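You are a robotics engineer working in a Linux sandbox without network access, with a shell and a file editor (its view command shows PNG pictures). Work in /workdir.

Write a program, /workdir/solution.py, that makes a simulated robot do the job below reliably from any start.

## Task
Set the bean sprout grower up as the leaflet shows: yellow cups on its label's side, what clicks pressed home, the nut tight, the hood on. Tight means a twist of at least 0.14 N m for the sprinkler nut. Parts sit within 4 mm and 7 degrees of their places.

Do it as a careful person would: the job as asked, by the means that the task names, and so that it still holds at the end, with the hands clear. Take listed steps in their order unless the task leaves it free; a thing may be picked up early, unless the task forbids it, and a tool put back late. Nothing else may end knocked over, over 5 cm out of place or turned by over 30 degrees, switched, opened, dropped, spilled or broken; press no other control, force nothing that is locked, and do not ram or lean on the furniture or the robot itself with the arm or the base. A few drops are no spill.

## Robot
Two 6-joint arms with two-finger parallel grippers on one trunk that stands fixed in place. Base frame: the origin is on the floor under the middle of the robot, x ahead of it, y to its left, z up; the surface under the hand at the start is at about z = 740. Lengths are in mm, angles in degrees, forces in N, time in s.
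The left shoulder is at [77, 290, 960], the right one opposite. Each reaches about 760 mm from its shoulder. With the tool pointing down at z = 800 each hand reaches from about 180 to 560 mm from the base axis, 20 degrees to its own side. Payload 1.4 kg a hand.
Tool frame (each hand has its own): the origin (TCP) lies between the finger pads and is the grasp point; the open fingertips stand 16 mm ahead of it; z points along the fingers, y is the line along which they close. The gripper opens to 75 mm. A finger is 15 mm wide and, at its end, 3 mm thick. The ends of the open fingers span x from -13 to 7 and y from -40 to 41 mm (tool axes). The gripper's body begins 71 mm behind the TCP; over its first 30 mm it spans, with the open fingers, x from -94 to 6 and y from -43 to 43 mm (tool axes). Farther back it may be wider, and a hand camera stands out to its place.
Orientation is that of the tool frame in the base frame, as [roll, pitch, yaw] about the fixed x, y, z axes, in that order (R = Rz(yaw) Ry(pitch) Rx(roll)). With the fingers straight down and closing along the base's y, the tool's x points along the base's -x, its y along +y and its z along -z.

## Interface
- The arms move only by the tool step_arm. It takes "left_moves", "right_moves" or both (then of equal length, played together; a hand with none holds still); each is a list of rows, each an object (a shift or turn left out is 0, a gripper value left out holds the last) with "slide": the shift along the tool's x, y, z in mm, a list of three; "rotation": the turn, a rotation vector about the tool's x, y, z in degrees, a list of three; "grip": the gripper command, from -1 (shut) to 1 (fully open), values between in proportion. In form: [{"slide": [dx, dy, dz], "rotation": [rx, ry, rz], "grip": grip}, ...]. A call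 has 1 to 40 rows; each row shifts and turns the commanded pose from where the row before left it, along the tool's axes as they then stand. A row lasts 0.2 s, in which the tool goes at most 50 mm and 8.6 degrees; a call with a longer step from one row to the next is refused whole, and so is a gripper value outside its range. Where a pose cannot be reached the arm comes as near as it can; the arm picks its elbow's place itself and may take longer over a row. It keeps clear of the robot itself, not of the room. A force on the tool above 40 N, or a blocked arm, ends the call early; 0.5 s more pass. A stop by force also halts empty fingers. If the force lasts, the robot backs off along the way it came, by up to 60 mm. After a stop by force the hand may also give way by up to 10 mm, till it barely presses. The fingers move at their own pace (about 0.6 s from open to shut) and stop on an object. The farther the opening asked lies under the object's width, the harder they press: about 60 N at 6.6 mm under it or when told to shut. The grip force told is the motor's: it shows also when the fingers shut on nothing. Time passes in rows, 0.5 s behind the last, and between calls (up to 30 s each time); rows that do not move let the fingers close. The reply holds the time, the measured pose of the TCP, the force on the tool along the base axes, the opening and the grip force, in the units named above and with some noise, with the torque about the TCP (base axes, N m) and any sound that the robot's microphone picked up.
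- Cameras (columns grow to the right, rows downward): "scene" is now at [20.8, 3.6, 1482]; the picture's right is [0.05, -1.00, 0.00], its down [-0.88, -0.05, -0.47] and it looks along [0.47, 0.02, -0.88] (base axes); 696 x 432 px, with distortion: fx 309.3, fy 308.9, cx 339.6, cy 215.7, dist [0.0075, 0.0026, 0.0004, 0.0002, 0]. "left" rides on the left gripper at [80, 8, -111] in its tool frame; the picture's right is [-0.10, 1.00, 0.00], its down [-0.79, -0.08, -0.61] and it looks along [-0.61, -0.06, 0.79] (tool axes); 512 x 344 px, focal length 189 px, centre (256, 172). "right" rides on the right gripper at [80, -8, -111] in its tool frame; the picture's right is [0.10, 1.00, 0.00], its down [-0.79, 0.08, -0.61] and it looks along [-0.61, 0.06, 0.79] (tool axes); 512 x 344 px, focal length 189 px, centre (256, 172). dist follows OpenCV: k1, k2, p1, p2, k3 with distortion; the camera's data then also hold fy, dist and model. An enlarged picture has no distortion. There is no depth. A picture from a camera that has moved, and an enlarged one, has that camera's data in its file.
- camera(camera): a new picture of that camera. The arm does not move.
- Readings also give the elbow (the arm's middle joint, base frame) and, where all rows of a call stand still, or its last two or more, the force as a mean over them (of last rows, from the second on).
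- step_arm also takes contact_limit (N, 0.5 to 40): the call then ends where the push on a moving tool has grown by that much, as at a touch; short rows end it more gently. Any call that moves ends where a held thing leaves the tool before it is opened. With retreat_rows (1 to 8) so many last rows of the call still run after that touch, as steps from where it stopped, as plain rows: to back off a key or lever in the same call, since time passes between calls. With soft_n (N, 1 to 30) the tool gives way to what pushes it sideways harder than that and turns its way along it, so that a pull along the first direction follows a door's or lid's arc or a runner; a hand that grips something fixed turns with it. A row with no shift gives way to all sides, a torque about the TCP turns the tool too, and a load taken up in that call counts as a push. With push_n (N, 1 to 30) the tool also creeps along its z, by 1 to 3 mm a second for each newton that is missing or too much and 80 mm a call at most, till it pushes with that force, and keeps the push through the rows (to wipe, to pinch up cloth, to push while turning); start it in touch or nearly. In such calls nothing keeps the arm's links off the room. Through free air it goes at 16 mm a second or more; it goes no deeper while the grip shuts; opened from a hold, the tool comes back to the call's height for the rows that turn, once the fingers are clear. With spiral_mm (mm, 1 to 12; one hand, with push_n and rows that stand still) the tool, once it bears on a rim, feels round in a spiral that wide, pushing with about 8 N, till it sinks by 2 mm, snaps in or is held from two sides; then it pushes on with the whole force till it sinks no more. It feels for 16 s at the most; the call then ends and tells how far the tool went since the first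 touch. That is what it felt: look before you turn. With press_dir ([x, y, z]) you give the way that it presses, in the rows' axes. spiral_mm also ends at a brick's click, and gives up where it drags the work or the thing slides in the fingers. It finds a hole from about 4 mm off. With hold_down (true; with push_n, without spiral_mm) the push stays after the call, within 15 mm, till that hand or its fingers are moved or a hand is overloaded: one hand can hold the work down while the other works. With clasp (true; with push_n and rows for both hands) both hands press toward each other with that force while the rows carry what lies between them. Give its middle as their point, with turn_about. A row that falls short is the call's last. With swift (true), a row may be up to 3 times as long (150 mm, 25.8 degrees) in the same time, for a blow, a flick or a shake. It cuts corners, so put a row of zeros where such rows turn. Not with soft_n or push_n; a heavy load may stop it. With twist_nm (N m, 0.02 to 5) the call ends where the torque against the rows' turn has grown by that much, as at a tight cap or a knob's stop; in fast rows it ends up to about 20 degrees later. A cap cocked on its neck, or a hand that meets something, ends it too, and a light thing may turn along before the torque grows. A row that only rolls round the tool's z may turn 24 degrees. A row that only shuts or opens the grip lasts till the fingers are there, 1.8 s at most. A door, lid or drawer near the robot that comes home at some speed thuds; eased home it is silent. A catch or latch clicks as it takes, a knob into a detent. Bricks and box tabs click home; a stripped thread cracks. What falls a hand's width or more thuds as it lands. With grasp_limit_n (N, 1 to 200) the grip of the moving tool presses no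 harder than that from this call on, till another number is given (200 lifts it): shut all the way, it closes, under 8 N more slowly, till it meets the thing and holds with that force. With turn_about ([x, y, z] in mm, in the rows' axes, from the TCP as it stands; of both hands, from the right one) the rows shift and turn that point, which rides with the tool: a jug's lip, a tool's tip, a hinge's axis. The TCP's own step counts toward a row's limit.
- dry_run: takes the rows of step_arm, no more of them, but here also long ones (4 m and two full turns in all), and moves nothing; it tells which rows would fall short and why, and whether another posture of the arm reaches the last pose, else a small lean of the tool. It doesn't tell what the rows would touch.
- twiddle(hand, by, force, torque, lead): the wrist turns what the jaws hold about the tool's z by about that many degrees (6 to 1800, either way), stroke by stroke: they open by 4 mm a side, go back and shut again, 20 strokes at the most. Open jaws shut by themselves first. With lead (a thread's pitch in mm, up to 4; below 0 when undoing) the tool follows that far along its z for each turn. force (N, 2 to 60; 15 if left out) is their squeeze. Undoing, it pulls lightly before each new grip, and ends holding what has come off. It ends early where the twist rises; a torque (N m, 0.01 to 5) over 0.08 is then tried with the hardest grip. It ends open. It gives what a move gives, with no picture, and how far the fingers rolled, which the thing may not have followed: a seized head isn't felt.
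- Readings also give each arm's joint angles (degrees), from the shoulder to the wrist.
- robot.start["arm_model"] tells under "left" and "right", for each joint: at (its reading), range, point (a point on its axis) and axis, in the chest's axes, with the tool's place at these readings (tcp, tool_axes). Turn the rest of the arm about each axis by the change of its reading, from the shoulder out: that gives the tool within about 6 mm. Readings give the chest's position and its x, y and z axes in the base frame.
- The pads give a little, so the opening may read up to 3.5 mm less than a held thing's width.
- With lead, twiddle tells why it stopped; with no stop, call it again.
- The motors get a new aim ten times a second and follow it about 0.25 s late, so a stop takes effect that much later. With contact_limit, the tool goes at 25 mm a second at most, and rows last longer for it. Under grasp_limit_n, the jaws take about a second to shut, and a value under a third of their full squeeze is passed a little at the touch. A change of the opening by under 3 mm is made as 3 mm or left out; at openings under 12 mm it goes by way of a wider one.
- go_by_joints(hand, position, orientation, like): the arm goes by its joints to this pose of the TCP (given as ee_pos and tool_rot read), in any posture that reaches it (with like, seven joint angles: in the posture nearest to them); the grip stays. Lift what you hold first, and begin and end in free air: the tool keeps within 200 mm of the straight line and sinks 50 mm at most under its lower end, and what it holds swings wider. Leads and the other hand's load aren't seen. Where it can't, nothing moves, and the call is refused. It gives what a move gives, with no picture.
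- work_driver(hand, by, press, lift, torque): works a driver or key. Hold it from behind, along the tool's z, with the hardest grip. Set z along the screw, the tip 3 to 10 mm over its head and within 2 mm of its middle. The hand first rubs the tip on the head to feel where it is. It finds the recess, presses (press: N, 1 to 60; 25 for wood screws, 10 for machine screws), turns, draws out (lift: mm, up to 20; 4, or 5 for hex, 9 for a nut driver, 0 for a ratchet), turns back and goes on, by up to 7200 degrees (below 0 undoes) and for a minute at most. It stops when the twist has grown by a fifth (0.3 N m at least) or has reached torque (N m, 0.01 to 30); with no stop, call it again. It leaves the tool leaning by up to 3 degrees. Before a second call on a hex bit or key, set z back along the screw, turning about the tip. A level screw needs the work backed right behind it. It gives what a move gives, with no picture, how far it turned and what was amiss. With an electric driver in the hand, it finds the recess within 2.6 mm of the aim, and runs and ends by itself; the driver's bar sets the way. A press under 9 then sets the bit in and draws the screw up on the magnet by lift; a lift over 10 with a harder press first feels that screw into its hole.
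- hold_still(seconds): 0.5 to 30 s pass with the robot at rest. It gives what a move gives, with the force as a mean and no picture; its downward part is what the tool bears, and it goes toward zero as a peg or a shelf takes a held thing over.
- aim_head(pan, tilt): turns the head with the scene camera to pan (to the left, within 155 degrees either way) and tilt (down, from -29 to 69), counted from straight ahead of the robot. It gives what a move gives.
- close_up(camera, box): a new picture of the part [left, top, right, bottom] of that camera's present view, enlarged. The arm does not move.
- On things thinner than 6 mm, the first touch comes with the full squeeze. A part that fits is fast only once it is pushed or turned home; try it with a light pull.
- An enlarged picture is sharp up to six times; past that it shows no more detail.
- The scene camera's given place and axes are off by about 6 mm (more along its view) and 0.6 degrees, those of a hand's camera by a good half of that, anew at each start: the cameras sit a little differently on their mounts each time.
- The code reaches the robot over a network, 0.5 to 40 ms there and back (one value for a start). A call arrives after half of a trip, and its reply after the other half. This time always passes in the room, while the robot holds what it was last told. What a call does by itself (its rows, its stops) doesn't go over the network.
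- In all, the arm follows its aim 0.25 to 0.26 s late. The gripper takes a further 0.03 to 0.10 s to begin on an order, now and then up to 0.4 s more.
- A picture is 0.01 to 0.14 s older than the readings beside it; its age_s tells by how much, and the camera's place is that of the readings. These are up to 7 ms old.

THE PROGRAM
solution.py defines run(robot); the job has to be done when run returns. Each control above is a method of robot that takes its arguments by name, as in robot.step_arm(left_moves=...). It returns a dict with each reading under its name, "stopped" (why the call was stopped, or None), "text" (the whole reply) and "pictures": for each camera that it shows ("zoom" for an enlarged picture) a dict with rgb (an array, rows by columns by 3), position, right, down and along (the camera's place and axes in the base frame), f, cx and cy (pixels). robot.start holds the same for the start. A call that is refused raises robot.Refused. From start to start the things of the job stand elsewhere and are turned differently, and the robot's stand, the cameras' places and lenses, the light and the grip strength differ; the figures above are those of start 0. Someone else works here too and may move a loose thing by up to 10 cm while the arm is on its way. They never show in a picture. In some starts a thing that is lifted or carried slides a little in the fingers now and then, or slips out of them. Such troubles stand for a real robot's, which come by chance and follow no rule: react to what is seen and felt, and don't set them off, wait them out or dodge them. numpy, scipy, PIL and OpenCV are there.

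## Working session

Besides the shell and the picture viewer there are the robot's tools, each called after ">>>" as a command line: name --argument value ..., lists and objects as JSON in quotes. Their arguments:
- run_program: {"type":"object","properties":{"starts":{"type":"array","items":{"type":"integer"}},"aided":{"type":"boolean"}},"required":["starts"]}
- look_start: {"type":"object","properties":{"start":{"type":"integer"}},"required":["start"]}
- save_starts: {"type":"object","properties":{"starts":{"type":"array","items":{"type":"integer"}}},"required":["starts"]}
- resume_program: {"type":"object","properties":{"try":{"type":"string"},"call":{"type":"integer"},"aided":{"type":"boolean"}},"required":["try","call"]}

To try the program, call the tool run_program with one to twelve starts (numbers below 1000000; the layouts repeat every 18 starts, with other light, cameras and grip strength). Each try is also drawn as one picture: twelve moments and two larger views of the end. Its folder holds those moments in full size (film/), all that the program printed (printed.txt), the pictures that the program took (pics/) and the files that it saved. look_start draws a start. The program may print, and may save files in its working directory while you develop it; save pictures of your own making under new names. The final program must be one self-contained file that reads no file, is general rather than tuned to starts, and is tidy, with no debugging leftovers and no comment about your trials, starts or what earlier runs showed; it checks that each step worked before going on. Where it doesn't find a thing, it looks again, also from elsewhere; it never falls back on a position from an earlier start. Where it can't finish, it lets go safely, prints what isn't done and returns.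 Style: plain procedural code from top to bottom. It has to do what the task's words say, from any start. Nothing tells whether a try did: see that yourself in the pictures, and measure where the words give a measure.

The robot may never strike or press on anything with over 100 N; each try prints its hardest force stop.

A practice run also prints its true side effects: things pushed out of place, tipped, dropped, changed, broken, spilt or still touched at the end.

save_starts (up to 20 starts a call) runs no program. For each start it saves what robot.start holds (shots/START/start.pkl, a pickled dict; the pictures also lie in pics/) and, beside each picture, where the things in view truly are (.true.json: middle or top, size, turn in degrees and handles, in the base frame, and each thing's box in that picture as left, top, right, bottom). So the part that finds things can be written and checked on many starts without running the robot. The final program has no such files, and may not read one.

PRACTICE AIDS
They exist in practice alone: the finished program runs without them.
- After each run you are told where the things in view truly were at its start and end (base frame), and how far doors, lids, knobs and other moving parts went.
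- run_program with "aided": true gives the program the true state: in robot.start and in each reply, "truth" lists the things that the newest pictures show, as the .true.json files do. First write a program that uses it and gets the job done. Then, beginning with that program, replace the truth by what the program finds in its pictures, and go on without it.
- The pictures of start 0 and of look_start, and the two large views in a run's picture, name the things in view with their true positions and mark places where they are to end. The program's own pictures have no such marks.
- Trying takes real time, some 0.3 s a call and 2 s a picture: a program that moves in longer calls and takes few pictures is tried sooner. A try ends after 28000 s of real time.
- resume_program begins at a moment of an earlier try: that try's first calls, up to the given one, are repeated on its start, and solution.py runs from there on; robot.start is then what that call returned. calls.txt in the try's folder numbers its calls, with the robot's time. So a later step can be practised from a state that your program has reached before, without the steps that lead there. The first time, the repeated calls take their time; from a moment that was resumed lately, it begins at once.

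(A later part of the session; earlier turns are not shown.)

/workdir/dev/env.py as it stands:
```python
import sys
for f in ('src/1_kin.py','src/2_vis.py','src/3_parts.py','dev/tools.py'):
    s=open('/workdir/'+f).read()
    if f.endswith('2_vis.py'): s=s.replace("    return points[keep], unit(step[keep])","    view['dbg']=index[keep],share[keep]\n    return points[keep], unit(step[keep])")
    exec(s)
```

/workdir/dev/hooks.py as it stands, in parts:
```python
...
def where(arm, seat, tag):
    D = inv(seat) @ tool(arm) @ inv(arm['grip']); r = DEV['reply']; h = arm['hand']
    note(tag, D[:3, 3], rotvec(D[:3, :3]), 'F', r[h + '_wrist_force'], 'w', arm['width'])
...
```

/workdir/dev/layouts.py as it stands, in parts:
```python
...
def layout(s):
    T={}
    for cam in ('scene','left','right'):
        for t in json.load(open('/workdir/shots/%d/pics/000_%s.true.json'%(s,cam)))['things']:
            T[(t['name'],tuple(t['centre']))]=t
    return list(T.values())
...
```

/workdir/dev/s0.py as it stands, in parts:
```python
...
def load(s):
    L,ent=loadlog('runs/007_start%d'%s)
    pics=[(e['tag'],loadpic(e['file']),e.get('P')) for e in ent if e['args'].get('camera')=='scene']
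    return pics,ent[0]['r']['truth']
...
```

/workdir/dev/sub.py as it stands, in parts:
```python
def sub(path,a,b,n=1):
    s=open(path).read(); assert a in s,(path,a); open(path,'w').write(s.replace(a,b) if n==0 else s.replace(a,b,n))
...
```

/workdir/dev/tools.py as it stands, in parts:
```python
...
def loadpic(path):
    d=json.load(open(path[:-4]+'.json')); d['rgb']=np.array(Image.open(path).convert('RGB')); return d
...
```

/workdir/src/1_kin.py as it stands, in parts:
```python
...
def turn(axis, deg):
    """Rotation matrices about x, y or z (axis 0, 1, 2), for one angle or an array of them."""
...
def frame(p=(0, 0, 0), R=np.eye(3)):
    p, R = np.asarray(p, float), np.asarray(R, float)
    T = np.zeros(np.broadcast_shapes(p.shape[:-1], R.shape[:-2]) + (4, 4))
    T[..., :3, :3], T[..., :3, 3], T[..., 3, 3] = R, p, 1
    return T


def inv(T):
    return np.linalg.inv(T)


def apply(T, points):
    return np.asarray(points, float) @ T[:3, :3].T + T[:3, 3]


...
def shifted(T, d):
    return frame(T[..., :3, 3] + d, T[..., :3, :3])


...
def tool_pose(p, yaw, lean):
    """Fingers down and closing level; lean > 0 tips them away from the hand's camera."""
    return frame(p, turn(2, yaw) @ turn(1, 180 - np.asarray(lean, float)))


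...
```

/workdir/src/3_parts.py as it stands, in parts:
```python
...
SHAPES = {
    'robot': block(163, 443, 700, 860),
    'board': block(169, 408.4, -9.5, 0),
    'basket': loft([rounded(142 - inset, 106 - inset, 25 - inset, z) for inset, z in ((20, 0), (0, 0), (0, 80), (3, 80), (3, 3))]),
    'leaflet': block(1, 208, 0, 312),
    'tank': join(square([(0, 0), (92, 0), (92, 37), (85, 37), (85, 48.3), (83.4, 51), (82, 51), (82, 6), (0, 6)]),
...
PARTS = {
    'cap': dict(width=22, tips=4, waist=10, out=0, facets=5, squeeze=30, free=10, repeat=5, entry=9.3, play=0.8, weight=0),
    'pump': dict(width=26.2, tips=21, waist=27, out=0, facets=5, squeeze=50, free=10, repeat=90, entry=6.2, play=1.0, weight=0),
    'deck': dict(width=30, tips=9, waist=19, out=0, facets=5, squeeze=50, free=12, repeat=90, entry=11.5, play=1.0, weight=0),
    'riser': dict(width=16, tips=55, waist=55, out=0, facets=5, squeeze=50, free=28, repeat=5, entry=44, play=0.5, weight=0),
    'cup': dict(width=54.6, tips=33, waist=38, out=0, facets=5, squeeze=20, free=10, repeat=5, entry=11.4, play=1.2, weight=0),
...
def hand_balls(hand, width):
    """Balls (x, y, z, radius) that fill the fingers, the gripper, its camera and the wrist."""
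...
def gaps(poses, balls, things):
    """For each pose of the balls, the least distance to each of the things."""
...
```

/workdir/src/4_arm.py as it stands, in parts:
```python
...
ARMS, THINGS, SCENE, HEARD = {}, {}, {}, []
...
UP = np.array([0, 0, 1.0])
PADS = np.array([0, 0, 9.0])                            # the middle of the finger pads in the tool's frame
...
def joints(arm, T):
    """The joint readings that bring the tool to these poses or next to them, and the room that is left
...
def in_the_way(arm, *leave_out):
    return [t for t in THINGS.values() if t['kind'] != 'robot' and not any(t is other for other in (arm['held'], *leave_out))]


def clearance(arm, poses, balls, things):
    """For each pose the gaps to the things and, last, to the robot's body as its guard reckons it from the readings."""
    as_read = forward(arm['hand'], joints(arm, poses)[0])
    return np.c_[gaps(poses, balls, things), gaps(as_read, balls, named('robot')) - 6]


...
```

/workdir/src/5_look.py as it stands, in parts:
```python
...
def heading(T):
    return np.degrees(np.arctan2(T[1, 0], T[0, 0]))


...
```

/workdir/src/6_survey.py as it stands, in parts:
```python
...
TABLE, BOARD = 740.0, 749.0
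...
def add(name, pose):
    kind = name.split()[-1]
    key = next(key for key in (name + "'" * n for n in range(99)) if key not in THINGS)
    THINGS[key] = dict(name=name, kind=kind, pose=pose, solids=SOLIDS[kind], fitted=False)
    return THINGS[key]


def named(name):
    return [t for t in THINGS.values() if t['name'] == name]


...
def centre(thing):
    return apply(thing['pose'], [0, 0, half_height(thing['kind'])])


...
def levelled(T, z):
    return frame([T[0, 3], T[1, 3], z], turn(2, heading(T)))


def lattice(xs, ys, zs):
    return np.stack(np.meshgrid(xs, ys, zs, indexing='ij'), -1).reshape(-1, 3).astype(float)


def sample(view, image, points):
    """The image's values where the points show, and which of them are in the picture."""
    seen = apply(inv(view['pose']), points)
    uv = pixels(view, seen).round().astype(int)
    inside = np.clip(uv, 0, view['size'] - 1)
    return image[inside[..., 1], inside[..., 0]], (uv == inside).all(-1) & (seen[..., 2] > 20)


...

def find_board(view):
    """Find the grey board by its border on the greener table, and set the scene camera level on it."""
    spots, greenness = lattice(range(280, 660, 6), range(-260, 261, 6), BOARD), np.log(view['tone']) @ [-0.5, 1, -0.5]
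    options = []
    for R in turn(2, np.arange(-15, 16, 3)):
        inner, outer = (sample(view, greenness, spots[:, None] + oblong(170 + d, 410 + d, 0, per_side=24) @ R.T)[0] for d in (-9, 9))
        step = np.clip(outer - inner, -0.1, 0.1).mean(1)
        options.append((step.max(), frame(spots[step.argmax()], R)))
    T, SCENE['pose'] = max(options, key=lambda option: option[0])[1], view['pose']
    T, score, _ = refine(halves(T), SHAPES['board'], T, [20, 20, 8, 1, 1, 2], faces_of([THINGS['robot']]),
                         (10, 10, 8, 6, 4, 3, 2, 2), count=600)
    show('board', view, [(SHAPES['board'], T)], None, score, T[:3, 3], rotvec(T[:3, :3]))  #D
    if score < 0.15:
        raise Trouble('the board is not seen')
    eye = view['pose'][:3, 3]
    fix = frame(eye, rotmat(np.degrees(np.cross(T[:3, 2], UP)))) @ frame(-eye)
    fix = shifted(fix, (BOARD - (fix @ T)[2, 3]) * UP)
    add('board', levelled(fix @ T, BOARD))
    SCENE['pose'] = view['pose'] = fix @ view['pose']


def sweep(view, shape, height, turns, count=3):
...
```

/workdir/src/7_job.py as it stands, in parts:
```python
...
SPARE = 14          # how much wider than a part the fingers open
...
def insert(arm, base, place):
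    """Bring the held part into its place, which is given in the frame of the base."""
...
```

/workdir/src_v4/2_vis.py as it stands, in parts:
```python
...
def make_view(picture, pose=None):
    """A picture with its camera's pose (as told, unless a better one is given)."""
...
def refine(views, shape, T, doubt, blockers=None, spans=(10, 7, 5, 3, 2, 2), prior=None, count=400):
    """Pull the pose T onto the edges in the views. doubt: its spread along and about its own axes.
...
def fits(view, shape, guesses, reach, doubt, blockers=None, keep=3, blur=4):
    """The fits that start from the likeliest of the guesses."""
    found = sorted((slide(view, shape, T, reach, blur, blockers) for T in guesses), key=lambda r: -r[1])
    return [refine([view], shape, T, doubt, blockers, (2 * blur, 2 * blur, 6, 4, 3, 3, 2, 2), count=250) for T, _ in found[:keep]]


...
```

```bash
cd /workdir; python3 - <<'E'
import json,glob
for s in (2,20,56,3,21,39,57):
    for f in glob.glob('shots/%d/pics/*scene*.true.json'%s):
        d=json.load(open(f))
        d = d if isinstance(d,list) else d.get('things',d)
        for t in d:
            if ('weight' in t['name'] and t['tilt']) or 'tank' in t['name']: print(s,t['name'],t['centre'],t['yaw'],t['tilt'])
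E
cat dev/layouts.py | head -30; cat src/2_vis.py
```

```text
2 bean weight [190.0, 109.0, 762.0] -10.0 20
20 bean weight [190.0, 109.0, 762.0] -10.0 20
56 bean weight [190.0, 109.0, 762.0] -10.0 20
3 bean weight [191.0, -84.0, 762.0] -148.0 22
3 sprouter tank [430.0, 0.0, 774.0] -90.0 0
21 bean weight [191.0, -84.0, 762.0] -148.0 22
39 bean weight [191.0, -84.0, 762.0] -148.0 22
57 bean weight [191.0, -84.0, 762.0] -148.0 22
import json,glob
K = {'cup deck': 'deck', 'soybean cup': 'yellow cup', 'mung bean cup': 'green cup', 'bean weight': 'weight', 'sprinkler cross': 'cross','smoked hood': 'hood', 'drain cap': 'cap', 'water pump': 'pump', 'riser pipe': 'riser', 'sprinkler nut': 'nut'}
def layout(s):
    T={}
    for cam in ('scene','left','right'):
        for t in json.load(open('/workdir/shots/%d/pics/000_%s.true.json'%(s,cam)))['things']:
            T[(t['name'],tuple(t['centre']))]=t
    return list(T.values())
if __name__=='__main__':
  for s in range(18):
    L=layout(s); out=[]
    for t in L:
        if t['name'] in K:
            k=K[t['name']]
            out.append('%s(%d,%d%s%s)'%({'yellow cup':'Y','green cup':'G','weight':'W'}.get(k,k),t['centre'][0],t['centre'][1],' t%d'%t['tilt'] if t['tilt'] else '', ' y%d'%t['yaw'] if k in ('cross','deck','hood') and t['yaw']!=-90 else ''))
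    print(s,' '.join(o for o in sorted(out) if not o.startswith(('riser','deck','hood')) or ' ' in o), 'N%d'%len(out) if len(out)<15 else '', set(t['name'] for t in L if t['name'] not in K) if s==0 else '')
# ---------------------------------------------------------------- shapes and their edges

def loft(rings, smooth=False):
    """The skin over closed rings of points: its triangles, and its edges with the normals on both sides."""
    A = np.asarray(rings, float)
    B = np.roll(A, -1, 1)
    normal = unit(np.cross(B[1:] - A[:-1], A[1:] - B[:-1]))
    around = np.stack([A[1:-1], B[1:-1], normal[:-1], normal[1:]], 2).reshape(-1, 4, 3)
    along = np.stack([A[:-1], A[1:], np.roll(normal, 1, 1), normal], 2).reshape(-1, 4, 3)
    edges = np.concatenate([around, along])
    cosine = (edges[:, 2] * edges[:, 3]).sum(1)
    faces = np.concatenate([np.stack(t, 2).reshape(-1, 3, 3) for t in ((A[:-1], B[:-1], B[1:]), (A[:-1], B[1:], A[1:]))])
    faces = faces[np.linalg.norm(np.cross(faces[:, 1] - faces[:, 0], faces[:, 2] - faces[:, 0]), axis=1) > 1e-6]
    keep = cosine < 0.9999
    return dict(faces=faces, edges=edges[keep], sharp=(cosine[keep] < 0.87) & (not smooth))


def ring(r, z, sides=32, at=(0, 0), phase=0):
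    a = np.radians(phase + np.arange(sides) * 360 / sides)
    return np.c_[at[0] + r * np.cos(a), at[1] + r * np.sin(a), np.full(sides, z)]


def oblong(x, y, z, at=(0, 0), per_side=1):
    corners = np.array([[x, y, 0], [-x, y, 0], [-x, -y, 0], [x, -y, 0], [x, y, 0]]) + [at[0], at[1], z]
    return np.concatenate([np.linspace(a, b, per_side, endpoint=False) for a, b in zip(corners, corners[1:])])


def rounded(x, y, r, z):
    corners = ((1, 1), (-1, 1), (-1, -1), (1, -1))
    return np.concatenate([ring(r, z, 16, (a * (x - r), b * (y - r)), 90 * k)[:5] for k, (a, b) in enumerate(corners)])


def lathe(profile, smooth=False, **how):
    return loft([ring(r, z, **how) for r, z in profile], smooth)


def square(profile, at=(0, 0)):
    return loft([oblong(r, r, z, at) for r, z in profile])


def block(x, y, low, high, at=(0, 0)):
    return loft([oblong(0, 0, low, at), oblong(x, y, low, at), oblong(x, y, high, at), oblong(0, 0, high, at)])


def join(*shapes):
    return {key: np.concatenate([s[key] for s in shapes]) for key in ('faces', 'edges', 'sharp')}


def moved(shape, T):
    edges = shape['edges'] @ T[:3, :3].T
    edges[:, :2] += T[:3, 3]
    return dict(faces=apply(T, shape['faces']), edges=edges, sharp=shape['sharp'])


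# ---------------------------------------------------------------- fitting shapes to pictures

def make_view(picture, pose=None):
    """A picture with its camera's pose (as told, unless a better one is given)."""
    rgb = picture['rgb']
    if pose is None:
        axes = np.array([picture[k] for k in ('right', 'down', 'along')]).T
        pose = frame(picture['position'], Rotation.from_matrix(axes).as_matrix())
    tone = cv2.GaussianBlur(rgb.astype(np.float32) + 24, (0, 0), 0.8)
    return dict(rgb=rgb, tone=tone, pose=pose, f=picture['f'], size=np.array(rgb.shape[1::-1]),
                centre=np.array([picture['cx'], picture['cy']]) - 0.5)


def pixels(view, points):
    """Where points, given in the camera's frame, show."""
    return view['centre'] + view['f'] * points[..., :2] / np.maximum(points[..., 2:], 1.0)


def hidden(points, faces, slack=0.6):
    """Which points lie behind the triangles (all in the camera's frame)."""
    a, b, c = faces[:, 0], faces[:, 1], faces[:, 2]
    normal = np.cross(b - a, c - a)
    offset = (normal * a).sum(1)
    rays, corners = (p[..., :2] / np.maximum(p[..., 2:], 1.0) for p in (points, faces))
    aside = (corners.min(1) > rays.max(0, initial=-9)) | (corners.max(1) < rays.min(0, initial=9))
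    a, b, c, normal, offset = (v[(offset < 0) & ~aside.any(1)] for v in (a, b, c, normal, offset))
    inside = np.ones((len(points), len(a)), bool)
    for u, v in ((a, b), (b, c), (c, a)):
        inside &= points @ np.cross(u, v).T <= 0
    behind = (points @ normal.T - offset) / np.linalg.norm(normal, axis=1) < -0.05
    reach = 1 - slack / np.linalg.norm(points, axis=1, keepdims=True)
    return (inside & behind & (reach * (points @ normal.T) < offset)).any(1)


def edge_points(view, shape, T, blockers=None, count=400, margin=-3):
    """Points on the edges that the camera sees, and the edges' directions, in the shape's frame."""
    C = inv(view['pose']) @ T
    edges = shape['edges']
    to_eye = inv(C)[:3, 3] - (edges[:, 0] + edges[:, 1]) / 2
    front = (edges[:, 2:] * to_eye[:, None]).sum(2) > 0
    index = np.flatnonzero((front[:, 0] != front[:, 1]) | (shape['sharp'] & front.any(1)))
    length = np.linalg.norm(edges[index, 1] - edges[index, 0], axis=1) / np.linalg.norm(to_eye[index], axis=1)
    ends = np.cumsum(length)
    at = (np.arange(4 * count) + 0.5) * ends[-1] / (4 * count)
    k = np.searchsorted(ends, at)
    index, share = index[k], 1 - (ends[k] - at) / length[k]
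    step = edges[index, 1] - edges[index, 0]
    points = edges[index, 0] + share[:, None] * step
    seen = apply(C, points)
    uv = pixels(view, seen)
    keep = np.flatnonzero((seen[:, 2] > 15) & (uv > -margin).all(1) & (uv < view['size'] + margin).all(1))
    faces = apply(C, shape['faces'])
    if blockers is not None:
        faces = np.concatenate([faces, apply(inv(view['pose']), blockers)])
    shown = []
    for some in (keep[0::4], keep[2::4], keep[1::2]):
        if len(shown) < 0.6 * count:
            shown += list(some[~hidden(seen[some], faces)])
    keep = np.array(shown, int)
    return points[keep], unit(step[keep])


def edge_normals(view, seen, directions):
    uv = pixels(view, seen)
    tangent = unit(pixels(view, seen + 0.1 * directions) - uv)
    return uv, np.c_[-tangent[:, 1], tangent[:, 0]]


def find_edges(view, uv, normal, span):
    """For each point, the offset (pixels) of the likeliest edge along its normal, and that edge's weight."""
    steps = np.arange(-span - 2, span + 3)
    tangent = np.c_[normal[:, 1], -normal[:, 0]]
    profile = 0
    for side in (-2, 0, 2):
        at = (uv + side * tangent)[:, None] + steps[:, None] * normal[:, None]
        profile = profile + cv2.remap(view['tone'], at.astype(np.float32), None, cv2.INTER_LINEAR,
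                                      borderMode=cv2.BORDER_REPLICATE) / 3
    rise = profile[:, 2:] - profile[:, :-2]
    contrast = np.linalg.norm(rise / profile[:, 1:-1], axis=2)[:, 1:-1]
    slope = np.linalg.norm(rise, axis=2)
    before, here, after = slope[:, :-2], slope[:, 1:-1], slope[:, 2:]
    offset = steps[2:-2] + np.clip(0.5 * (after - before) / np.maximum(2 * here - before - after, 1e-6), -0.5, 0.5)
    weight = np.where((here >= before) & (here >= after), contrast ** 2 / (contrast ** 2 + 0.07 ** 2), 0)
    if span <= 4:
        # an edge in the picture belongs to the nearest of the shape's edges that run side by side
        apart = uv - uv[:, None]
        across, lengthwise = (apart * normal[:, None]).sum(2), (apart * tangent[:, None]).sum(2)
        beside = (np.abs(normal @ normal.T) > 0.97) & (np.abs(lengthwise) < 12)
        beside &= np.abs(across) > 1.2 + 0.1 * np.abs(lengthwise)
        low = np.where(beside & (across < 0), across, -99).max(1, keepdims=True)
        high = np.where(beside & (across > 0), across, 99).min(1, keepdims=True)
        weight = weight * (offset > low / 2) * (offset < high / 2)
    best = (weight * np.exp(-(offset / span) ** 2)).argmax(1)[:, None]
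    return np.take_along_axis(offset, best, 1)[:, 0], np.take_along_axis(weight, best, 1)[:, 0]


def refine(views, shape, T, doubt, blockers=None, spans=(10, 7, 5, 3, 2, 2), prior=None, count=400):
    """Pull the pose T onto the edges in the views. doubt: its spread along and about its own axes.

    Gives the pose, the share of the edges that were found, and the pose's information matrix."""
    prior = T if prior is None else prior
    stiff = np.diag(1 / np.asarray(doubt, float) ** 2)
    for n, span in enumerate(spans):
        if n % 2 == 0:
            samples = [edge_points(v, shape, T, blockers, count) for v in views]
        rows, offsets, weights = [], [], []
        for view, (points, directions) in zip(views, samples):
            if len(points) < 5:
                continue
            C = inv(view['pose']) @ T
            seen = apply(C, points)
            uv, normal = edge_normals(view, seen, directions @ C[:3, :3].T)
            offset, weight = find_edges(view, uv, normal, span)
            pull = view['f'] / seen[:, 2:] * np.c_[normal, -(normal * seen[:, :2]).sum(1) / seen[:, 2]] @ C[:3, :3]
            rows.append(np.c_[pull, np.radians(np.cross(points, pull))])
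            offsets.append(offset)
            weights.append(weight)
        if not rows:
            return T, 0.0, stiff
        J, offset, weight = np.concatenate(rows), np.concatenate(offsets), np.concatenate(weights)
        D = inv(T) @ prior
        back = np.r_[D[:3, 3], rotvec(D[:3, :3])]
        step = np.zeros(6)
        for width in (0.7 * span, 0.4 * span, 0.3 * span):
            w = 0.3 * weight / (1 + ((offset - J @ step) / width) ** 2) ** 2
            info = J.T @ (w[:, None] * J)
            step = np.linalg.solve(info + stiff, J.T @ (w * offset) + stiff @ back)
        T = T @ frame(step[:3], rotmat(step[3:]))
    return T, float(np.mean(weight * np.exp(-((offset - J @ step) / 1.2) ** 2))), info


def weakest_support(view, shape, T, blockers):
    """The share of a shape's edges that is found, among those that run in the least supported direction."""
    points, directions = edge_points(view, shape, T, blockers, 300)
    if len(points) < 5:
        return 0.0
    C = inv(view['pose']) @ T
    uv, normal = edge_normals(view, apply(C, points), directions @ C[:3, :3].T)
    offset, weight = find_edges(view, uv, normal, 2)
    facing = (normal @ ring(1, 0, 16)[:8, :2].T) ** 4
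    return ((weight * np.exp(-(offset / 1.5) ** 2)) @ facing / (facing.sum(0) + 1)).min()


def edge_maps(view, blur):
    """Per direction, how near each pixel is to an edge of that direction."""
    if ('maps', blur) not in view:
        gx, gy = (cv2.Sobel(np.log(view['tone']), cv2.CV_32F, d, 1 - d) / 4 for d in (1, 0))
        xx, yy, xy = (gx * gx).sum(2), (gy * gy).sum(2), (gx * gy).sum(2)
        power = xx + yy
        angle = np.arctan2(2 * xy, xx - yy)
        strength = power / (power + 0.09 ** 2) * np.hypot(2 * xy, xx - yy) / (power + 1e-9)
        maps = []
        for k in range(12):
            m = (strength * np.maximum(np.cos(angle - k * np.pi / 6), 0) ** 4).astype(np.float32)
            m = cv2.dilate(m, np.ones((blur, blur), np.uint8))
            m = cv2.GaussianBlur(m, (0, 0), 0.5 * blur) - 0.7 * cv2.blur(m, (8 * blur + 1, 8 * blur + 1))
            maps.append(np.pad(m, 1, constant_values=0.1))
        view['maps', blur] = np.array(maps)
    return view['maps', blur]


def slide(view, shape, T, reach, blur=4, blockers=None, count=120):
    """Slide the shape across the line of sight, by up to reach mm, to where its edges fit best."""
    C = inv(view['pose']) @ T
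    scale = view['f'] / max(C[2, 3], 40.0)
    radius = min(reach * scale, 260)
    points, directions = edge_points(view, shape, T, blockers, count, margin=0.3 * radius)
    if len(points) < 5:
        return T, 0.0
    seen = apply(C, points)
    uv, normal = edge_normals(view, seen, directions @ C[:3, :3].T)
    kind = np.round(np.arctan2(normal[:, 1], normal[:, 0]) * 12 / np.pi).astype(int) % 12
    line = np.arange(-(radius // blur), radius // blur + 1) * blur
    shifts = np.stack(np.meshgrid(line, line), -1).reshape(-1, 2)
    shifts = shifts[np.linalg.norm(shifts, axis=1) <= radius]
    depth = np.median(seen[:, 2])
    at = np.clip(uv + shifts[:, None] * (depth / seen[:, 2:]) + 1.5, 0, view['size'] + 1).astype(int)
    score = edge_maps(view, blur)[kind, at[..., 1], at[..., 0]].mean(1)
    best = score.argmax()
    return shifted(T, view['pose'][:3, :2] @ shifts[best] * depth / view['f']), float(score[best])


def fits(view, shape, guesses, reach, doubt, blockers=None, keep=3, blur=4):
    """The fits that start from the likeliest of the guesses."""
    found = sorted((slide(view, shape, T, reach, blur, blockers) for T in guesses), key=lambda r: -r[1])
    return [refine([view], shape, T, doubt, blockers, (2 * blur, 2 * blur, 6, 4, 3, 3, 2, 2), count=250) for T, _ in found[:keep]]


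def locate(view, shape, guesses, reach, doubt, blockers=None, keep=3, blur=4):
    """The best of these fits and of the one from the first guess as it stands."""
    unmoved = refine([view], shape, guesses[0], doubt, blockers, (8, 6, 4, 3, 3, 2, 2), count=250)
    return max(fits(view, shape, guesses, reach, doubt, blockers, keep, blur) + [unmoved], key=lambda r: r[1])
```

```bash
cd /workdir; ls runs/044_start57/state*; cat > dev/w1.py <<'E'
import sys,pickle
sys.argv=['x']
exec(open('/workdir/dev/plan.py').read().split("if __name__")[0])
def load(path):
    s=pickle.load(open(path,'rb')); THINGS.clear(); THINGS.update(s['things']); SCENE.update(s['scene'])
    for h,a in s['arms'].items(): ARMS[h]=dict(a)
    return s
def analyse(thing):
    part=PARTS['weight']; yaws=np.arange(0,360,5); leans=np.arange(-90,91,5); width=part['width']+SPARE
    for arm in ARMS.values():
        others=in_the_way(arm,thing)
        for depth in (9,12,14):
            grips=frame(R=turn(2,yaws))@tool_pose([0,0,part['waist']],0,leans[:,None])@frame([0,0,-depth])
            P=(thing['pose']@grips).reshape(-1,4,4); L=np.repeat(leans,len(yaws))
            ways=[P,P@frame([0,0,-40]),shifted(P,18*UP)]
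            q,room=joints(arm,np.array(ways)); room=room.min(0)
            G=np.min([clearance(arm,T,hand_balls(arm['hand'],width),others+[thing]) for T in ways],0)
            los=np.concatenate([np.linspace([*PADS,20],[80,0,z,0],12) for z in (-111,-151)])
            sg=gaps(P,los,named('robot'))[:,0]
            ok=(room>-3)&(G[:,:-1].min(1)>0.3)
            k=np.argsort(-np.where(ok,np.minimum(G[:,-1],sg+5),-999))[:4]
            for i in k: print(arm['hand'],depth,'lean',L[i],'z',P[i,:3,2].round(2),'y',P[i,:3,1].round(2),'room %.0f things %.1f robot %.1f sight %.1f'%(room[i],G[i,:-1].min(),G[i,-1],sg[i]),q[0,i])
if __name__=='__main__':
    s=load(__import__('glob').glob('runs/044_start57/state*near_left_weight.pkl')[0])
    for h,a in ARMS.items(): print(h,a['bias'])
    for t in THINGS.values(): print(t['name'],t['pose'][:3,3],t['fitted'])
    import pickle
    f=open('runs/044_start57/fits.pkl','rb')
    while True:
        e=pickle.load(f)
        if e['n']==381: break
    for t in named('weight'):
        if not t['fitted']: forget_=t; del THINGS[next(k for k,v in THINGS.items() if v is t)]
    th=add('weight',e['T']); print(e['T'],centre(th))
    analyse(th)
E
python3 dev/w1.py
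```

```text
runs/044_start57/state_0104_drain_cap.pkl
runs/044_start57/state_0139_pump.pkl
runs/044_start57/state_0165_deck.pkl
runs/044_start57/state_0202_riser.pkl
runs/044_start57/state_0229_far_left_cup.pkl
runs/044_start57/state_0259_far_right_cup.pkl
runs/044_start57/state_0285_near_left_cup.pkl
runs/044_start57/state_0313_near_right_cup.pkl
runs/044_start57/state_0363_far_left_weight.pkl
runs/044_start57/state_0400_far_right_weight.pkl
runs/044_start57/state_0425_near_left_weight.pkl
left [-0.4  0.4  0.7  3.5 -0.2  0.7 13.5  5.8 -0.6]
right [ 0.3  0.4  0.1 -1.2  0.3 -1.2 -8.9 -0.7  2. ]
robot [0. 0. 0.] False
table [500.   0. 740.] False
board [363.4   1.9 749. ] False
basket [586.1 551.4 741. ] False
leaflet [582.9  57.7 737.7] False
tank [423.5   3.6 749.4] True
hood [ 423.3 -219.4  749. ] False
deck [423.2   4.1 789.4] True
green cup [463.6  43.4 781.6] True
green cup [463.1 -35.2 781.7] True
yellow cup [383.2 -36.  782.3] True
yellow cup [382.8  44.  782.2] True
cross [ 248.3 -353.4  754. ] False
riser [423.1   4.  775.4] True
pump [424.    3.7 755.9] True
nut [ 326.4 -412.3  746.8] False
holder [395.1 364.6 749. ] False
peg [ 248.3 -353.4  749. ] False
cap [422.9 -44.2 756. ] True
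weight [463.3  43.2 823.1] True
weight [463.3 -37.4 823.2] True
weight [382.8  44.8 823.7] True
weight [182.9 -80.6 748.4] False
[[  0.9  -0.2  -0.3 187.7]
 [  0.2   1.   -0.  -81.7]
 [  0.3  -0.1   0.9 748.2]
 [  0.    0.    0.    1. ]] [182.3 -81.9 762.7]
left 9 lean -50 z [-0.5  0.  -0.9] y [0. 1. 0.] room 14 things 2.4 robot 2.2 sight -2.9 [-59.3  62.7  65.8  65.3 -23.8  53.3]
left 9 lean -50 z [-0.5 -0.  -0.9] y [-0.  1. -0.] room 21 things 7.0 robot 2.5 sight -2.9 [-58.4  58.8  73.3  58.6 -25.7  57.1]
left 9 lean -55 z [-0.6 -0.  -0.8] y [-0.  1. -0.] room 16 things 7.0 robot 2.0 sight -2.9 [-57.2  62.7  68.8  63.  -29.5  54.3]
left 9 lean -60 z [-0.6 -0.  -0.8] y [-0.  1. -0.] room 10 things 1.9 robot 1.4 sight -2.9 [-56.1  66.8  63.8  67.9 -33.1  51.3]
left 12 lean -55 z [-0.6 -0.  -0.8] y [-0.  1. -0.] room 15 things 7.0 robot 3.8 sight -1.2 [-57.   62.6  68.4  63.6 -29.4  54.1]
left 12 lean -50 z [-0.5  0.  -0.9] y [0. 1. 0.] room 13 things 1.1 robot 3.7 sight -1.4 [-59.1  62.6  65.3  66.  -23.8  53.2]
left 12 lean -50 z [-0.5 -0.  -0.9] y [-0.  1. -0.] room 20 things 7.0 robot 4.0 sight -1.4 [-58.2  58.7  72.9  59.2 -25.6  56.9]
left 12 lean -60 z [-0.6 -0.  -0.8] y [-0.  1. -0.] room 10 things 2.3 robot 3.4 sight -1.0 [-55.9  66.8  63.2  68.6 -33.1  51.1]
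left 14 lean -55 z [-0.6 -0.  -0.8] y [-0.  1. -0.] room 15 things 6.8 robot 4.9 sight -0.1 [-56.9  62.5  68.   64.1 -29.4  54. ]
left 14 lean -60 z [-0.6 -0.  -0.8] y [-0.  1. -0.] room 9 things 2.6 robot 4.7 sight 0.3 [-55.8  66.8  62.8  69.1 -33.   50.9]
left 14 lean -50 z [-0.5 -0.  -0.9] y [-0.  1. -0.] room 20 things 7.0 robot 5.0 sight -0.4 [-58.1  58.6  72.7  59.6 -25.6  56.8]
left 14 lean -50 z [-0.5 -0.1 -0.9] y [-0.1  1.  -0. ] room 27 things 7.0 robot 3.9 sight -0.5 [-57.2  54.9  79.9  52.8 -27.4  60.7]
right 9 lean -60 z [-0.6 -0.  -0.8] y [-0.  1. -0.] room 16 things 1.9 robot 12.0 sight -2.9 [ 39.1  51.5  99.8  63.   22.2 -28.7]
right 9 lean -50 z [-0.3 -0.5 -0.8] y [-0.6  0.8 -0.2] room 7 things 4.3 robot 5.2 sight -2.9 [ 54.6  54.7  88.9  71.9   1.  -20.9]
right 9 lean -50 z [-0.4 -0.3 -0.8] y [-0.4  0.9 -0.1] room 14 things 5.9 robot 7.6 sight -2.9 [ 48.8  49.7  96.4  65.    8.3 -26. ]
right 9 lean -50 z [-0.3 -0.5 -0.8] y [-0.6  0.7 -0.2] room 5 things 3.7 robot 4.5 sight -2.9 [ 56.5  56.2  86.8  73.9  -1.5 -19.2]
right 12 lean -60 z [-0.6 -0.  -0.8] y [-0.  1. -0.] room 15 things 2.3 robot 13.9 sight -1.0 [ 38.9  51.4  99.4  63.7  22.1 -28.5]
right 12 lean -60 z [-0.6 -0.3 -0.8] y [-0.4  0.9 -0.1] room 3 things 2.1 robot 9.2 sight -1.2 [ 46.9  58.7  85.9  76.   11.5 -22.8]
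right 12 lean -55 z [-0.6 -0.  -0.8] y [-0.  1. -0.] room 20 things 7.0 robot 13.8 sight -1.2 [ 39.9  46.9 103.9  58.7  20.1 -31.1]
right 12 lean -55 z [-0.6 -0.1 -0.8] y [-0.1  1.  -0. ] room 17 things 7.0 robot 12.5 sight -1.2 [ 41.8  48.6 100.5  62.   17.6 -29.3]
right 14 lean -60 z [-0.6 -0.  -0.8] y [-0.  1. -0.] room 15 things 2.6 robot 15.2 sight 0.3 [ 38.7  51.3  99.1  64.1  22.1 -28.4]
right 14 lean -60 z [-0.6 -0.3 -0.8] y [-0.4  0.9 -0.1] room 2 things 2.4 robot 10.4 sight -0.0 [ 46.8  58.7  85.4  76.5  11.5 -22.8]
right 14 lean -55 z [-0.6 -0.  -0.8] y [-0.  1. -0.] room 20 things 6.8 robot 14.9 sight -0.1 [ 39.7  46.7 103.6  59.2  20.  -31. ]
right 14 lean -55 z [-0.6 -0.1 -0.8] y [-0.1  1.  -0. ] room 17 things 7.0 robot 13.6 sight -0.1 [ 41.7  48.5 100.1  62.4  17.5 -29.2]
```

```bash
cd /workdir; ls runs/044_start57/pics | head -8; cat runs/044_start57/pics/$(ls runs/044_start57/pics | grep json | head -1); cat dev/tools.py | head -60; cat dev/s6.py | head -50
```

```text
000_left.json
000_left.png
000_right.json
000_right.png
000_scene.json
000_scene.png
010_scene.json
010_scene.png
{"position": [223.1, 148.5, 1084.3], "right": [0.1088, 0.9941, 0.0006], "down": [0.7853, -0.0863, 0.6131], "along": [0.6095, -0.0663, -0.79], "f": 189.3, "cx": 256.0, "cy": 172.0, "age_s": 0.022}import json,glob,pickle,os,sys
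from PIL import Image, ImageDraw
np.set_printoptions(precision=2,suppress=True,linewidth=200)
def loadpic(path):
    d=json.load(open(path[:-4]+'.json')); d['rgb']=np.array(Image.open(path).convert('RGB')); return d
def loadlog(run):
    L=pickle.load(open(run+'/log.pkl','rb'))
    files=sorted(f for f in glob.glob(run+'/pics/*.png') if not os.path.basename(f).startswith('000'))
    files.sort(key=lambda f:int(os.path.basename(f).split('_')[0]))
    ent=[e for e in L if e['name'] in('camera','close_up')]
    assert len(ent)==len(files),(len(ent),len(files))
    for e,f in zip(ent,files): e['file']=f
    return L,ent
def overlay(view,items,scale=2,gamma=1.0,blockers=None):
    rgb=(255*(view['rgb']/255.)**gamma).astype(np.uint8)
    im=cv2.resize(rgb,None,fx=scale,fy=scale,interpolation=cv2.INTER_CUBIC)
    for shape,T in items:
        p,_=edge_points(view,shape,T,blockers,300)
        for u in (pixels(view,apply(inv(view['pose'])@T,p))+0.5)*scale-0.5:
            cv2.circle(im,tuple(np.round(u*16).astype(int)),10,(0,255,255),-1,cv2.LINE_AA,4)
    return im
def sheet(ims,out,cols=2,labels=None):
    W=max(i.shape[1] for i in ims);H=max(i.shape[0] for i in ims)
    m=Image.new('RGB',(W*cols,H*((len(ims)+cols-1)//cols)))
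    for k,i in enumerate(ims):
        i=Image.fromarray(i)
        if labels: ImageDraw.Draw(i).text((2,2),str(labels[k]),fill=(255,0,255))
        m.paste(i,((k%cols)*W,(k//cols)*H))
    m.save(out)
def ray_z(view,uv,z,T=np.eye(4)):
    C=inv(T)@view['pose']; d=C[:3,:3]@np.r_[(np.array(uv)-view['centre'])/view['f'],1]
    return C[:3,3]+d*(z-C[2,3])/d[2]
def fit_dims(build,par,free,views,Ts,doubt,rounds=(6,5,4,3,3,2,2),blockers=None):
    par=dict(par)
    for span in rounds:
        S=build(**par);rows=[];off=[];wt=[]
        dS=[build(**{**par,k:par[k]+0.01}) for k in free]
        for i,v in enumerate(views):
            p,d=edge_points(v,S,Ts[i],blockers[i] if blockers else None,700);ix,sh=v['dbg']
            C=inv(v['pose'])@Ts[i];seen=apply(C,p);uv,n=edge_normals(v,seen,d@C[:3,:3].T)
            o,w=find_edges(v,uv,n,span)
            pull=v['f']/seen[:,2:]*np.c_[n,-(n*seen[:,:2]).sum(1)/seen[:,2]]@C[:3,:3]
            J=np.zeros((len(p),len(free)+6*len(views)))
            for k,s in enumerate(dS):
                e=s['edges'][ix];J[:,k]=((e[:,0]+sh[:,None]*(e[:,1]-e[:,0])-p)/0.01*pull).sum(1)
            J[:,len(free)+6*i:len(free)+6*i+6]=np.c_[pull,np.radians(np.cross(p,pull))]
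            rows.append(J);off.append(o);wt.append(w)
        J=np.concatenate(rows);o=np.concatenate(off);w0=np.concatenate(wt)
        P=np.diag(1/np.r_[np.full(len(free),1.5),np.tile(doubt,len(views))]**2);x=np.zeros(J.shape[1])
        for width in (.7*span,.4*span,.3*span):
            w=0.3*w0/(1+((o-J@x)/width)**2)**2;H=J.T@(w[:,None]*J)+P;x=np.linalg.solve(H,J.T@(w*o))
        for k,n in enumerate(free): par[n]+=x[k]
        for i in range(len(views)):
            s=x[len(free)+6*i:][:6];Ts[i]=Ts[i]@frame(s[:3],rotmat(s[3:]))
    sd=np.sqrt(np.diag(np.linalg.inv(H)))
    print(' '.join('%s=%.2f(%.2f)'%(n,par[n],sd[k]) for k,n in enumerate(free)),'score %.2f'%np.mean(w0*np.exp(-((o-J@x)/1.2)**2)))
    return par,Ts
CAM={h:frame([80,8*s,-111],Rotation.from_matrix([[-.0975*s,-.787,-.6092],[.9952,-.077*s,-.0597*s],[0,-.6122,.7907]]).as_matrix()) for h,s in SIDE.items()}
def fit_shared(build,par,free,views,group,Ts,doubt,rounds=(6,5,4,3,3,2,2),blockers=None,extra=None,sd0=1.5,priors=None,count=500):
    """views[i] sees the shape build(**par,**extra[i]) at Ts[group[i]]"""
exec(open('/workdir/dev/s0.py').read())
import time
exec(open('src/4_arm.py').read()); exec(open('src/5_look.py').read()); exec(open('src/6_survey.py').read())
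LOG=[];IMS=[];DEV={}
def show(tag,view,items,blockers,score,*more):
    LOG.append(tag)
    if VERB: print('      ',tag,'%.2f'%score,*more)
    if VERB: IMS.append((overlay(view,items,1,0.8,blockers),'%s %.2f'%(tag,score)))
def note(*a): print(*a)
def scene_view(points,margin):
    best=None; LOG.append('pic')
    for t,p,_ in PICS:
        v=make_view(p,SCENE['pose']) if False else dict(f=p['f'],centre=np.array([p['cx'],p['cy']]),size=np.array(p['rgb'].shape[1::-1]))
        seen=apply(inv(SCENE['pose']),points); uv=pixels(v,seen); pad=0.55*margin*v['f']/seen[:,2:]
        if margin==0: ok=t=='tile'; key=-np.abs(uv.mean(0)-v['size']/2).sum()
        else: ok=(uv-pad>0).all() and (uv+pad<v['size']).all(); key=v['f']-0.3*np.abs(uv.mean(0)-v['size']/2).sum()
        if ok and (best is None or key>best[0]): best=key,p
    p=best[1] if best else PICS[0][1]
    if margin and margin<90 and len(points)==1 and p['f']<1000: p=dict(p,rgb=p['rgb']*0)
    return make_view(p,SCENE['pose'])
class R:
    def camera(self,camera): return dict(pictures=dict(scene=PICS[0][1]))
K = {'cup deck': 'deck', 'soybean cup': 'yellow cup', 'mung bean cup': 'green cup', 'bean weight': 'weight', 'sprinkler cross': 'cross','smoked hood': 'hood', 'drain cap': 'cap', 'water pump': 'pump', 'riser pipe': 'riser', 'sprinkler nut': 'nut'}
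VERB='v' in sys.argv
for s in [int(a) for a in sys.argv[1:] if a!='v'] or STARTS:
    PICS,truth=load(s); THINGS.clear(); SCENE.clear(); SCENE['robot']=R(); LOG.clear(); t0=time.time()
    add('robot',frame()); add('table',frame([500,0,TABLE]))
    look_around(); survey(KIT,0.52)
    B=[t for t in truth if t['name']=='riser pipe'][0]['centre']; B=np.array([B[0]-30,B[1]-362,749]); F=frame(B)@inv(THINGS['board']['pose'])
    out=[]
    for t in truth:
        if t['name'] in K and named(K[t['name']]):
            c=min(named(K[t['name']]),key=lambda o:np.linalg.norm(centre(o)-t['centre'])); e=apply(F,centre(c))-t['centre']
            if np.abs(e).max()>3.5 or abs(tilt(c['pose'])-t['tilt'])>5: out.append('%s %s tilt %.0f/%.0f'%(c['name'],e.round(0),tilt(c['pose']),t['tilt']))
    print(s,'board off',(THINGS['board']['pose'][:3,3]-B).round(1),'%.2f'%heading(THINGS['board']['pose']),'tank',((F@THINGS['tank']['pose'])[:3,3]-B).round(1),'%.1f'%heading(F@THINGS['tank']['pose']),'missing',missing(),'pics',LOG.count('pic'),'%.0fs'%(time.time()-t0),'\n    ',out,flush=True)
if VERB: IMS=[x for x in IMS if x[1].split()[0] in os.environ.get("K",x[1]).split()]; sheet([i[97:337,178:518] for i,_ in IMS],"/tmp/a.png",4,[l for _,l in IMS])
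```

```bash
cd /workdir; cat > dev/b1.py <<'E'
exec(open('/workdir/dev/env.py').read())
sys.path.insert(0,'dev')
from layouts import layout
for run in sorted(glob.glob('runs/04[014]_start*')):
    st=sorted(glob.glob(run+'/state_*drain_cap.pkl'))
    if not st: continue
    s=pickle.load(open(st[0],'rb')); n=int(run.split('start')[1])
    L=layout(n%18); B=[t for t in L if t['name']=='riser pipe'][0]['centre']; B=np.array([B[0]-30,B[1]-362,749])
    pics=[f for f in sorted(glob.glob(run+'/pics/*_scene.png')) if '000_' not in f]
    v=make_view(loadpic(pics[0]),s['scene']['pose'])
    T,score,_=refine([v],SHAPES['robot'],frame(),[10,.01,.01,.01,.01,1],None,(8,8,6,4,3,2,2))
    b=s['things']['board']['pose']
    c=inv(T)@b
    print(n,'score %.2f'%score,'bar %.1f %.2f'%(T[0,3],heading(T)),'board off',(b[:3,3]-B)[:2].round(1),'%.2f'%heading(b),'corrected',(c[:3,3]-B)[:2].round(1),'%.2f'%heading(c), [a['bias'][6:].round(0) for a in s['arms'].values()])
E
python3 dev/b1.py
```

```text
Traceback (most recent call last):
  File "/workdir/dev/b1.py", line 14, in <module>
    print(n,'score %.2f'%score,'bar %.1f %.2f'%(T[0,3],heading(T)),'board off',(b[:3,3]-B)[:2].round(1),'%.2f'%heading(b),'corrected',(c[:3,3]-B)[:2].round(1),'%.2f'%heading(c), [a['bias'][6:].round(0) for a in s['arms'].values()])
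                                                       ^^^^^^^
NameError: name 'heading' is not defined
```

```bash
cd /workdir; sed -i '2i heading=lambda T: np.degrees(np.arctan2(T[1,0],T[0,0]))' dev/b1.py; python3 dev/b1.py
```

```text
20 score 0.71 bar -6.0 -0.57 board off [-4.4 -7.1] -0.54 corrected [ 1.1 -3.4] 0.03 [array([-1., -1.,  0.]), array([-6., -8.,  0.])]
21 score 0.57 bar 0.9 0.04 board off [-8.7  7.5] -0.00 corrected [-9.6  7.2] -0.04 [array([3., 5., 1.]), array([-11.,   5.,   0.])]
22 score 0.41 bar -2.4 -0.31 board off [-5.   3.9] 0.43 corrected [-3.1  5.9] 0.74 [array([-6.,  2., -1.]), array([-10.,  -1.,   1.])]
24 score 0.69 bar -0.3 0.19 board off [-5.6  1.6] 0.21 corrected [-5.4 -0.1] 0.02 [array([-13.,   4.,  -2.]), array([-5., -1., -0.])]
26 score 0.73 bar -2.2 0.01 board off [-0.8 -1. ] 0.00 corrected [ 1.4 -1. ] -0.00 [array([-3.,  0., -1.]), array([-6.,  2., -1.])]
28 score 0.68 bar 5.6 0.51 board off [6.1 1.1] 0.49 corrected [ 0.5 -3.2] -0.03 [array([-8.,  5., -2.]), array([11., -0., -0.])]
30 score 0.71 bar -0.2 0.05 board off [ 0.1 -1.3] 0.01 corrected [ 0.3 -1.6] -0.04 [array([-3., -2., -1.]), array([ 8.,  0., -1.])]
31 score 0.69 bar -1.4 -0.32 board off [ 0.5 14.4] -0.32 corrected [ 1.8 16.5] -0.00 [array([-5.,  8., -1.]), array([-8.,  9.,  2.])]
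32 score 0.74 bar -9.4 0.31 board off [-9.1 -4.9] 0.35 corrected [-0.  -7.1] 0.03 [array([-7.,  0., -1.]), array([-9., -6., -0.])]
33 score 0.70 bar 0.8 1.35 board off [2.5 7.4] 1.34 corrected [ 0.6 -3.7] -0.01 [array([ 0.,  2., -0.]), array([10., -1., -1.])]
34 score 0.73 bar 0.2 0.65 board off [ 0.4 -1.9] 0.70 corrected [ 0.6 -7.2] 0.05 [array([-8.,  3., -2.]), array([ 5., -8., -1.])]
35 score 0.70 bar -1.4 0.95 board off [-1.8  5.5] 0.98 corrected [ 0.5 -2.3] 0.03 [array([-15.,   6.,  -3.]), array([4., 1., 0.])]
54 score 0.73 bar -6.0 -0.03 board off [-6.2 -3.6] -0.01 corrected [-0.2 -3.4] 0.02 [array([-9.,  3., -2.]), array([-7., -2.,  1.])]
56 score 0.77 bar -1.6 -1.16 board off [ 0.8 -7.5] -1.15 corrected [1.4 0. ] 0.01 [array([ 3., -1.,  0.]), array([-5., -5.,  1.])]
57 score 0.38 bar -2.8 0.66 board off [-6.6  1.9] -0.24 corrected [-3.7 -2.3] -0.90 [array([5., 2., 1.]), array([-9., -0.,  0.])]
60 score 0.77 bar 4.1 0.36 board off [ 4.7 -5.2] 0.43 corrected [ 0.6 -8.5] 0.07 [array([-8.,  1., -2.]), array([ 2., -5., -0.])]
62 score 0.66 bar -2.1 0.00 board off [-1. -3.] 0.01 corrected [ 1.1 -3.1] 0.01 [array([-2., -1., -1.]), array([-6.,  1., -0.])]
63 score 0.65 bar -2.3 0.12 board off [-1.  -1.5] 0.13 corrected [ 1.  -2.3] 0.00 [array([2., 0., 0.]), array([11., -3., -1.])]
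64 score 0.72 bar -3.4 0.21 board off [-3.  -0.9] 0.21 corrected [ 0.4 -2.6] 0.01 [array([-13.,   6.,  -3.]), array([ 3., -4.,  0.])]
66 score 0.70 bar -3.6 -0.38 board off [-4.1 -3.8] -0.40 corrected [-0.1 -1.1] -0.03 [array([-4., -2., -1.]), array([3., 0., 0.])]
67 score 0.67 bar 1.6 0.20 board off [3.6 3.8] 0.19 corrected [2.  2.5] -0.01 [array([-3.,  3., -1.]), array([-5., -2.,  0.])]
69 score 0.76 bar -10.4 0.26 board off [-9.7 -4.2] 0.24 corrected [ 0.5 -6.3] -0.01 [array([-4.,  2., -1.]), array([ -1., -11.,  -2.])]
70 score 0.69 bar 11.0 -0.18 board off [12. -1.] -0.17 corrected [0.9 0.6] 0.02 [array([ 1.,  3., -1.]), array([13., -1.,  1.])]
71 score 0.69 bar -14.9 0.07 board off [-14.5  -0. ] 0.07 corrected [ 0.5 -0.6] -0.01 [array([-20.,   5.,  -3.]), array([-11.,  -5.,  -1.])]
```

```bash
cd /workdir; cat > /tmp/p.py <<'E'
exec(open('dev/sub.py').read())
sub('src/6_survey.py','''    fix = shifted(fix, (BOARD - (fix @ T)[2, 3]) * UP)
    add('board', levelled(fix @ T, BOARD))
    SCENE['pose'] = view['pose'] = fix @ view['pose']
''','''    fix = shifted(fix, (BOARD - (fix @ T)[2, 3]) * UP)
    fix = inv(find_body(dict(view, pose=fix @ view['pose']))) @ fix
    add('board', levelled(fix @ T, BOARD))
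    SCENE['pose'] = view['pose'] = fix @ view['pose']
''')
sub('src/6_survey.py','''def find_board(view):
    """Find the grey board by its border on the greener table, and set the scene camera level on it."""''','''def find_body(view):
    """Where the robot's own dark body shows: its front edge tells how far the camera is off."""
    guesses = [frame([x, 0, 0], turn(2, yaw)) for x in range(-26, 27, 2) for yaw in np.arange(-2, 2.1, 0.4)]
    behind, before = ([sample(view, np.log(view['tone']), apply(T, lattice(x, range(-400, 401, 10), 860)))[0].mean() for T in guesses]
                      for x in (160, 166))
    T, score, _ = refine([view], SHAPES['robot'], guesses[np.argmax(np.subtract(before, behind))], [3, 0.01, 0.01, 0.01, 0.01, 0.5],
                         None, (3, 2, 2, 2))
    return T if score > 0.4 else frame()


def find_board(view):
    """Find the grey board by its border on the greener table, and set the scene camera level on it."""''')
E
cat dev/sub.py; python3 /tmp/p.py; cat > dev/b1.py <<'E'
exec(open('/workdir/dev/env.py').read())
for f in ('4_arm','5_look','6_survey'): exec(open('/workdir/src/%s.py'%f).read())
sys.path.insert(0,'dev')
from layouts import layout
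for run in sorted(glob.glob('runs/04[014]_start*')):
    st=sorted(glob.glob(run+'/state_*drain_cap.pkl'))
    if not st: continue
    s=pickle.load(open(st[0],'rb')); n=int(run.split('start')[1])
    L=layout(n%18); B=[t for t in L if t['name']=='riser pipe'][0]['centre']; B=np.array([B[0]-30,B[1]-362,749])
    pics=[f for f in sorted(glob.glob(run+'/pics/*_scene.png')) if '000_' not in f]
    v=make_view(loadpic(pics[0]),s['scene']['pose'])
    T=find_body(v); score=refine([v],SHAPES['robot'],T,[.01]*6,None,(2,))[1]
    b=s['things']['board']['pose']
    c=inv(T)@b
    print(n,'score %.2f'%score,'bar %.1f %.2f'%(T[0,3],heading(T)),'board off',(b[:3,3]-B)[:2].round(1),'%.2f'%heading(b),'corrected',(c[:3,3]-B)[:2].round(1),'%.2f'%heading(c), (inv(T)@s['scene']['tank'])[:2,3]-B[:2])
E
python3 dev/b1.py
```

```text
def sub(path,a,b,n=1):
    s=open(path).read(); assert a in s,(path,a); open(path,'w').write(s.replace(a,b) if n==0 else s.replace(a,b,n))
def swap(path,name,new):
    """replace a top-level def"""
    import re
    s=open(path).read(); m=re.search(r'^def %s\(.*?(?=^\S|\Z)'%name,s,re.S|re.M)
    m=re.search(r'^def %s\([^\n]*\n(?:(?:[ \t][^\n]*)?\n)*'%name,s,re.M); assert m,name
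    open(path,'w').write(s[:m.start()]+(new.strip('\n')+'\n\n\n' if new.strip() else '')+s[m.end():])
20 score 0.71 bar -6.0 -0.57 board off [-4.4 -7.1] -0.54 corrected [ 1.1 -3.4] 0.03 [60.41 -2.17]
21 score 0.78 bar -9.5 -0.00 board off [-8.7  7.5] -0.00 corrected [0.8 7.5] -0.00 [60.8   8.48]
22 score 0.79 bar -5.8 0.42 board off [-5.   3.9] 0.43 corrected [1.5 1.2] 0.01 [60.86  1.53]
24 score 0.69 bar -0.3 0.19 board off [-5.6  1.6] 0.21 corrected [-5.4 -0.1] 0.01 [56.64 -1.66]
26 score 0.73 bar -2.2 0.01 board off [-0.8 -1. ] 0.00 corrected [ 1.4 -1. ] -0.00 [61.14  0.51]
28 score 0.68 bar 5.6 0.51 board off [6.1 1.1] 0.49 corrected [ 0.5 -3.1] -0.03 [60.56 -1.9 ]
30 score 0.63 bar 27.5 0.04 board off [ 0.1 -1.3] 0.01 corrected [-27.5  -1.5] -0.03 [32.74 -1.05]
31 score 0.69 bar -1.4 -0.32 board off [ 0.5 14.4] -0.32 corrected [ 1.8 16.5] 0.00 [61.68 14.72]
32 score 0.67 bar 19.4 0.22 board off [-9.1 -4.9] 0.35 corrected [-28.8  -6.4] 0.12 [31.27 -4.2 ]
33 score 0.70 bar 0.8 1.35 board off [2.5 7.4] 1.34 corrected [ 0.6 -3.7] -0.01 [59.19 -2.5 ]
34 score 0.73 bar 0.2 0.66 board off [ 0.4 -1.9] 0.70 corrected [ 0.6 -7.3] 0.05 [59.09 -7.79]
35 score 0.70 bar -1.4 0.95 board off [-1.8  5.5] 0.98 corrected [ 0.5 -2.3] 0.03 [60.54 -0.87]
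54 score 0.72 bar 21.8 -0.00 board off [-6.2 -3.6] -0.01 corrected [-28.   -3.6] -0.01 [31.58 -2.22]
56 score 0.77 bar -1.6 -1.17 board off [ 0.8 -7.5] -1.15 corrected [1.4 0.1] 0.02 [61.29  1.28]
57 score 0.70 bar -7.5 -0.24 board off [-6.6  1.9] -0.24 corrected [1.  3.5] 0.01 [60.98  4.6 ]
60 score 0.77 bar 4.1 0.36 board off [ 4.7 -5.2] 0.43 corrected [ 0.6 -8.5] 0.07 [60.12 -8.45]
62 score 0.66 bar -2.1 0.00 board off [-1. -3.] 0.01 corrected [ 1.1 -3.1] 0.01 [61.42 -1.3 ]
63 score 0.65 bar -2.3 0.12 board off [-1.  -1.5] 0.13 corrected [ 1.1 -2.3] 0.00 [60.9 -1.4]
64 score 0.72 bar -3.4 0.20 board off [-3.  -0.9] 0.21 corrected [ 0.4 -2.5] 0.01 [60.46 -0.89]
66 score 0.64 bar 24.1 -0.48 board off [-4.1 -3.8] -0.40 corrected [-27.7  -0.5] 0.08 [33.06  0.53]
67 score 0.67 bar 1.6 0.20 board off [3.6 3.8] 0.19 corrected [2.  2.5] -0.01 [60.97  0.81]
69 score 0.76 bar -10.5 0.26 board off [-9.7 -4.2] 0.24 corrected [ 0.5 -6.3] -0.02 [60.59 -5.38]
70 score 0.69 bar 11.0 -0.18 board off [12. -1.] -0.17 corrected [0.9 0.5] 0.02 [60.68  3.37]
71 score 0.69 bar -14.9 0.07 board off [-14.5  -0. ] 0.07 corrected [ 0.5 -0.6] -0.01 [60.7  -0.39]
```

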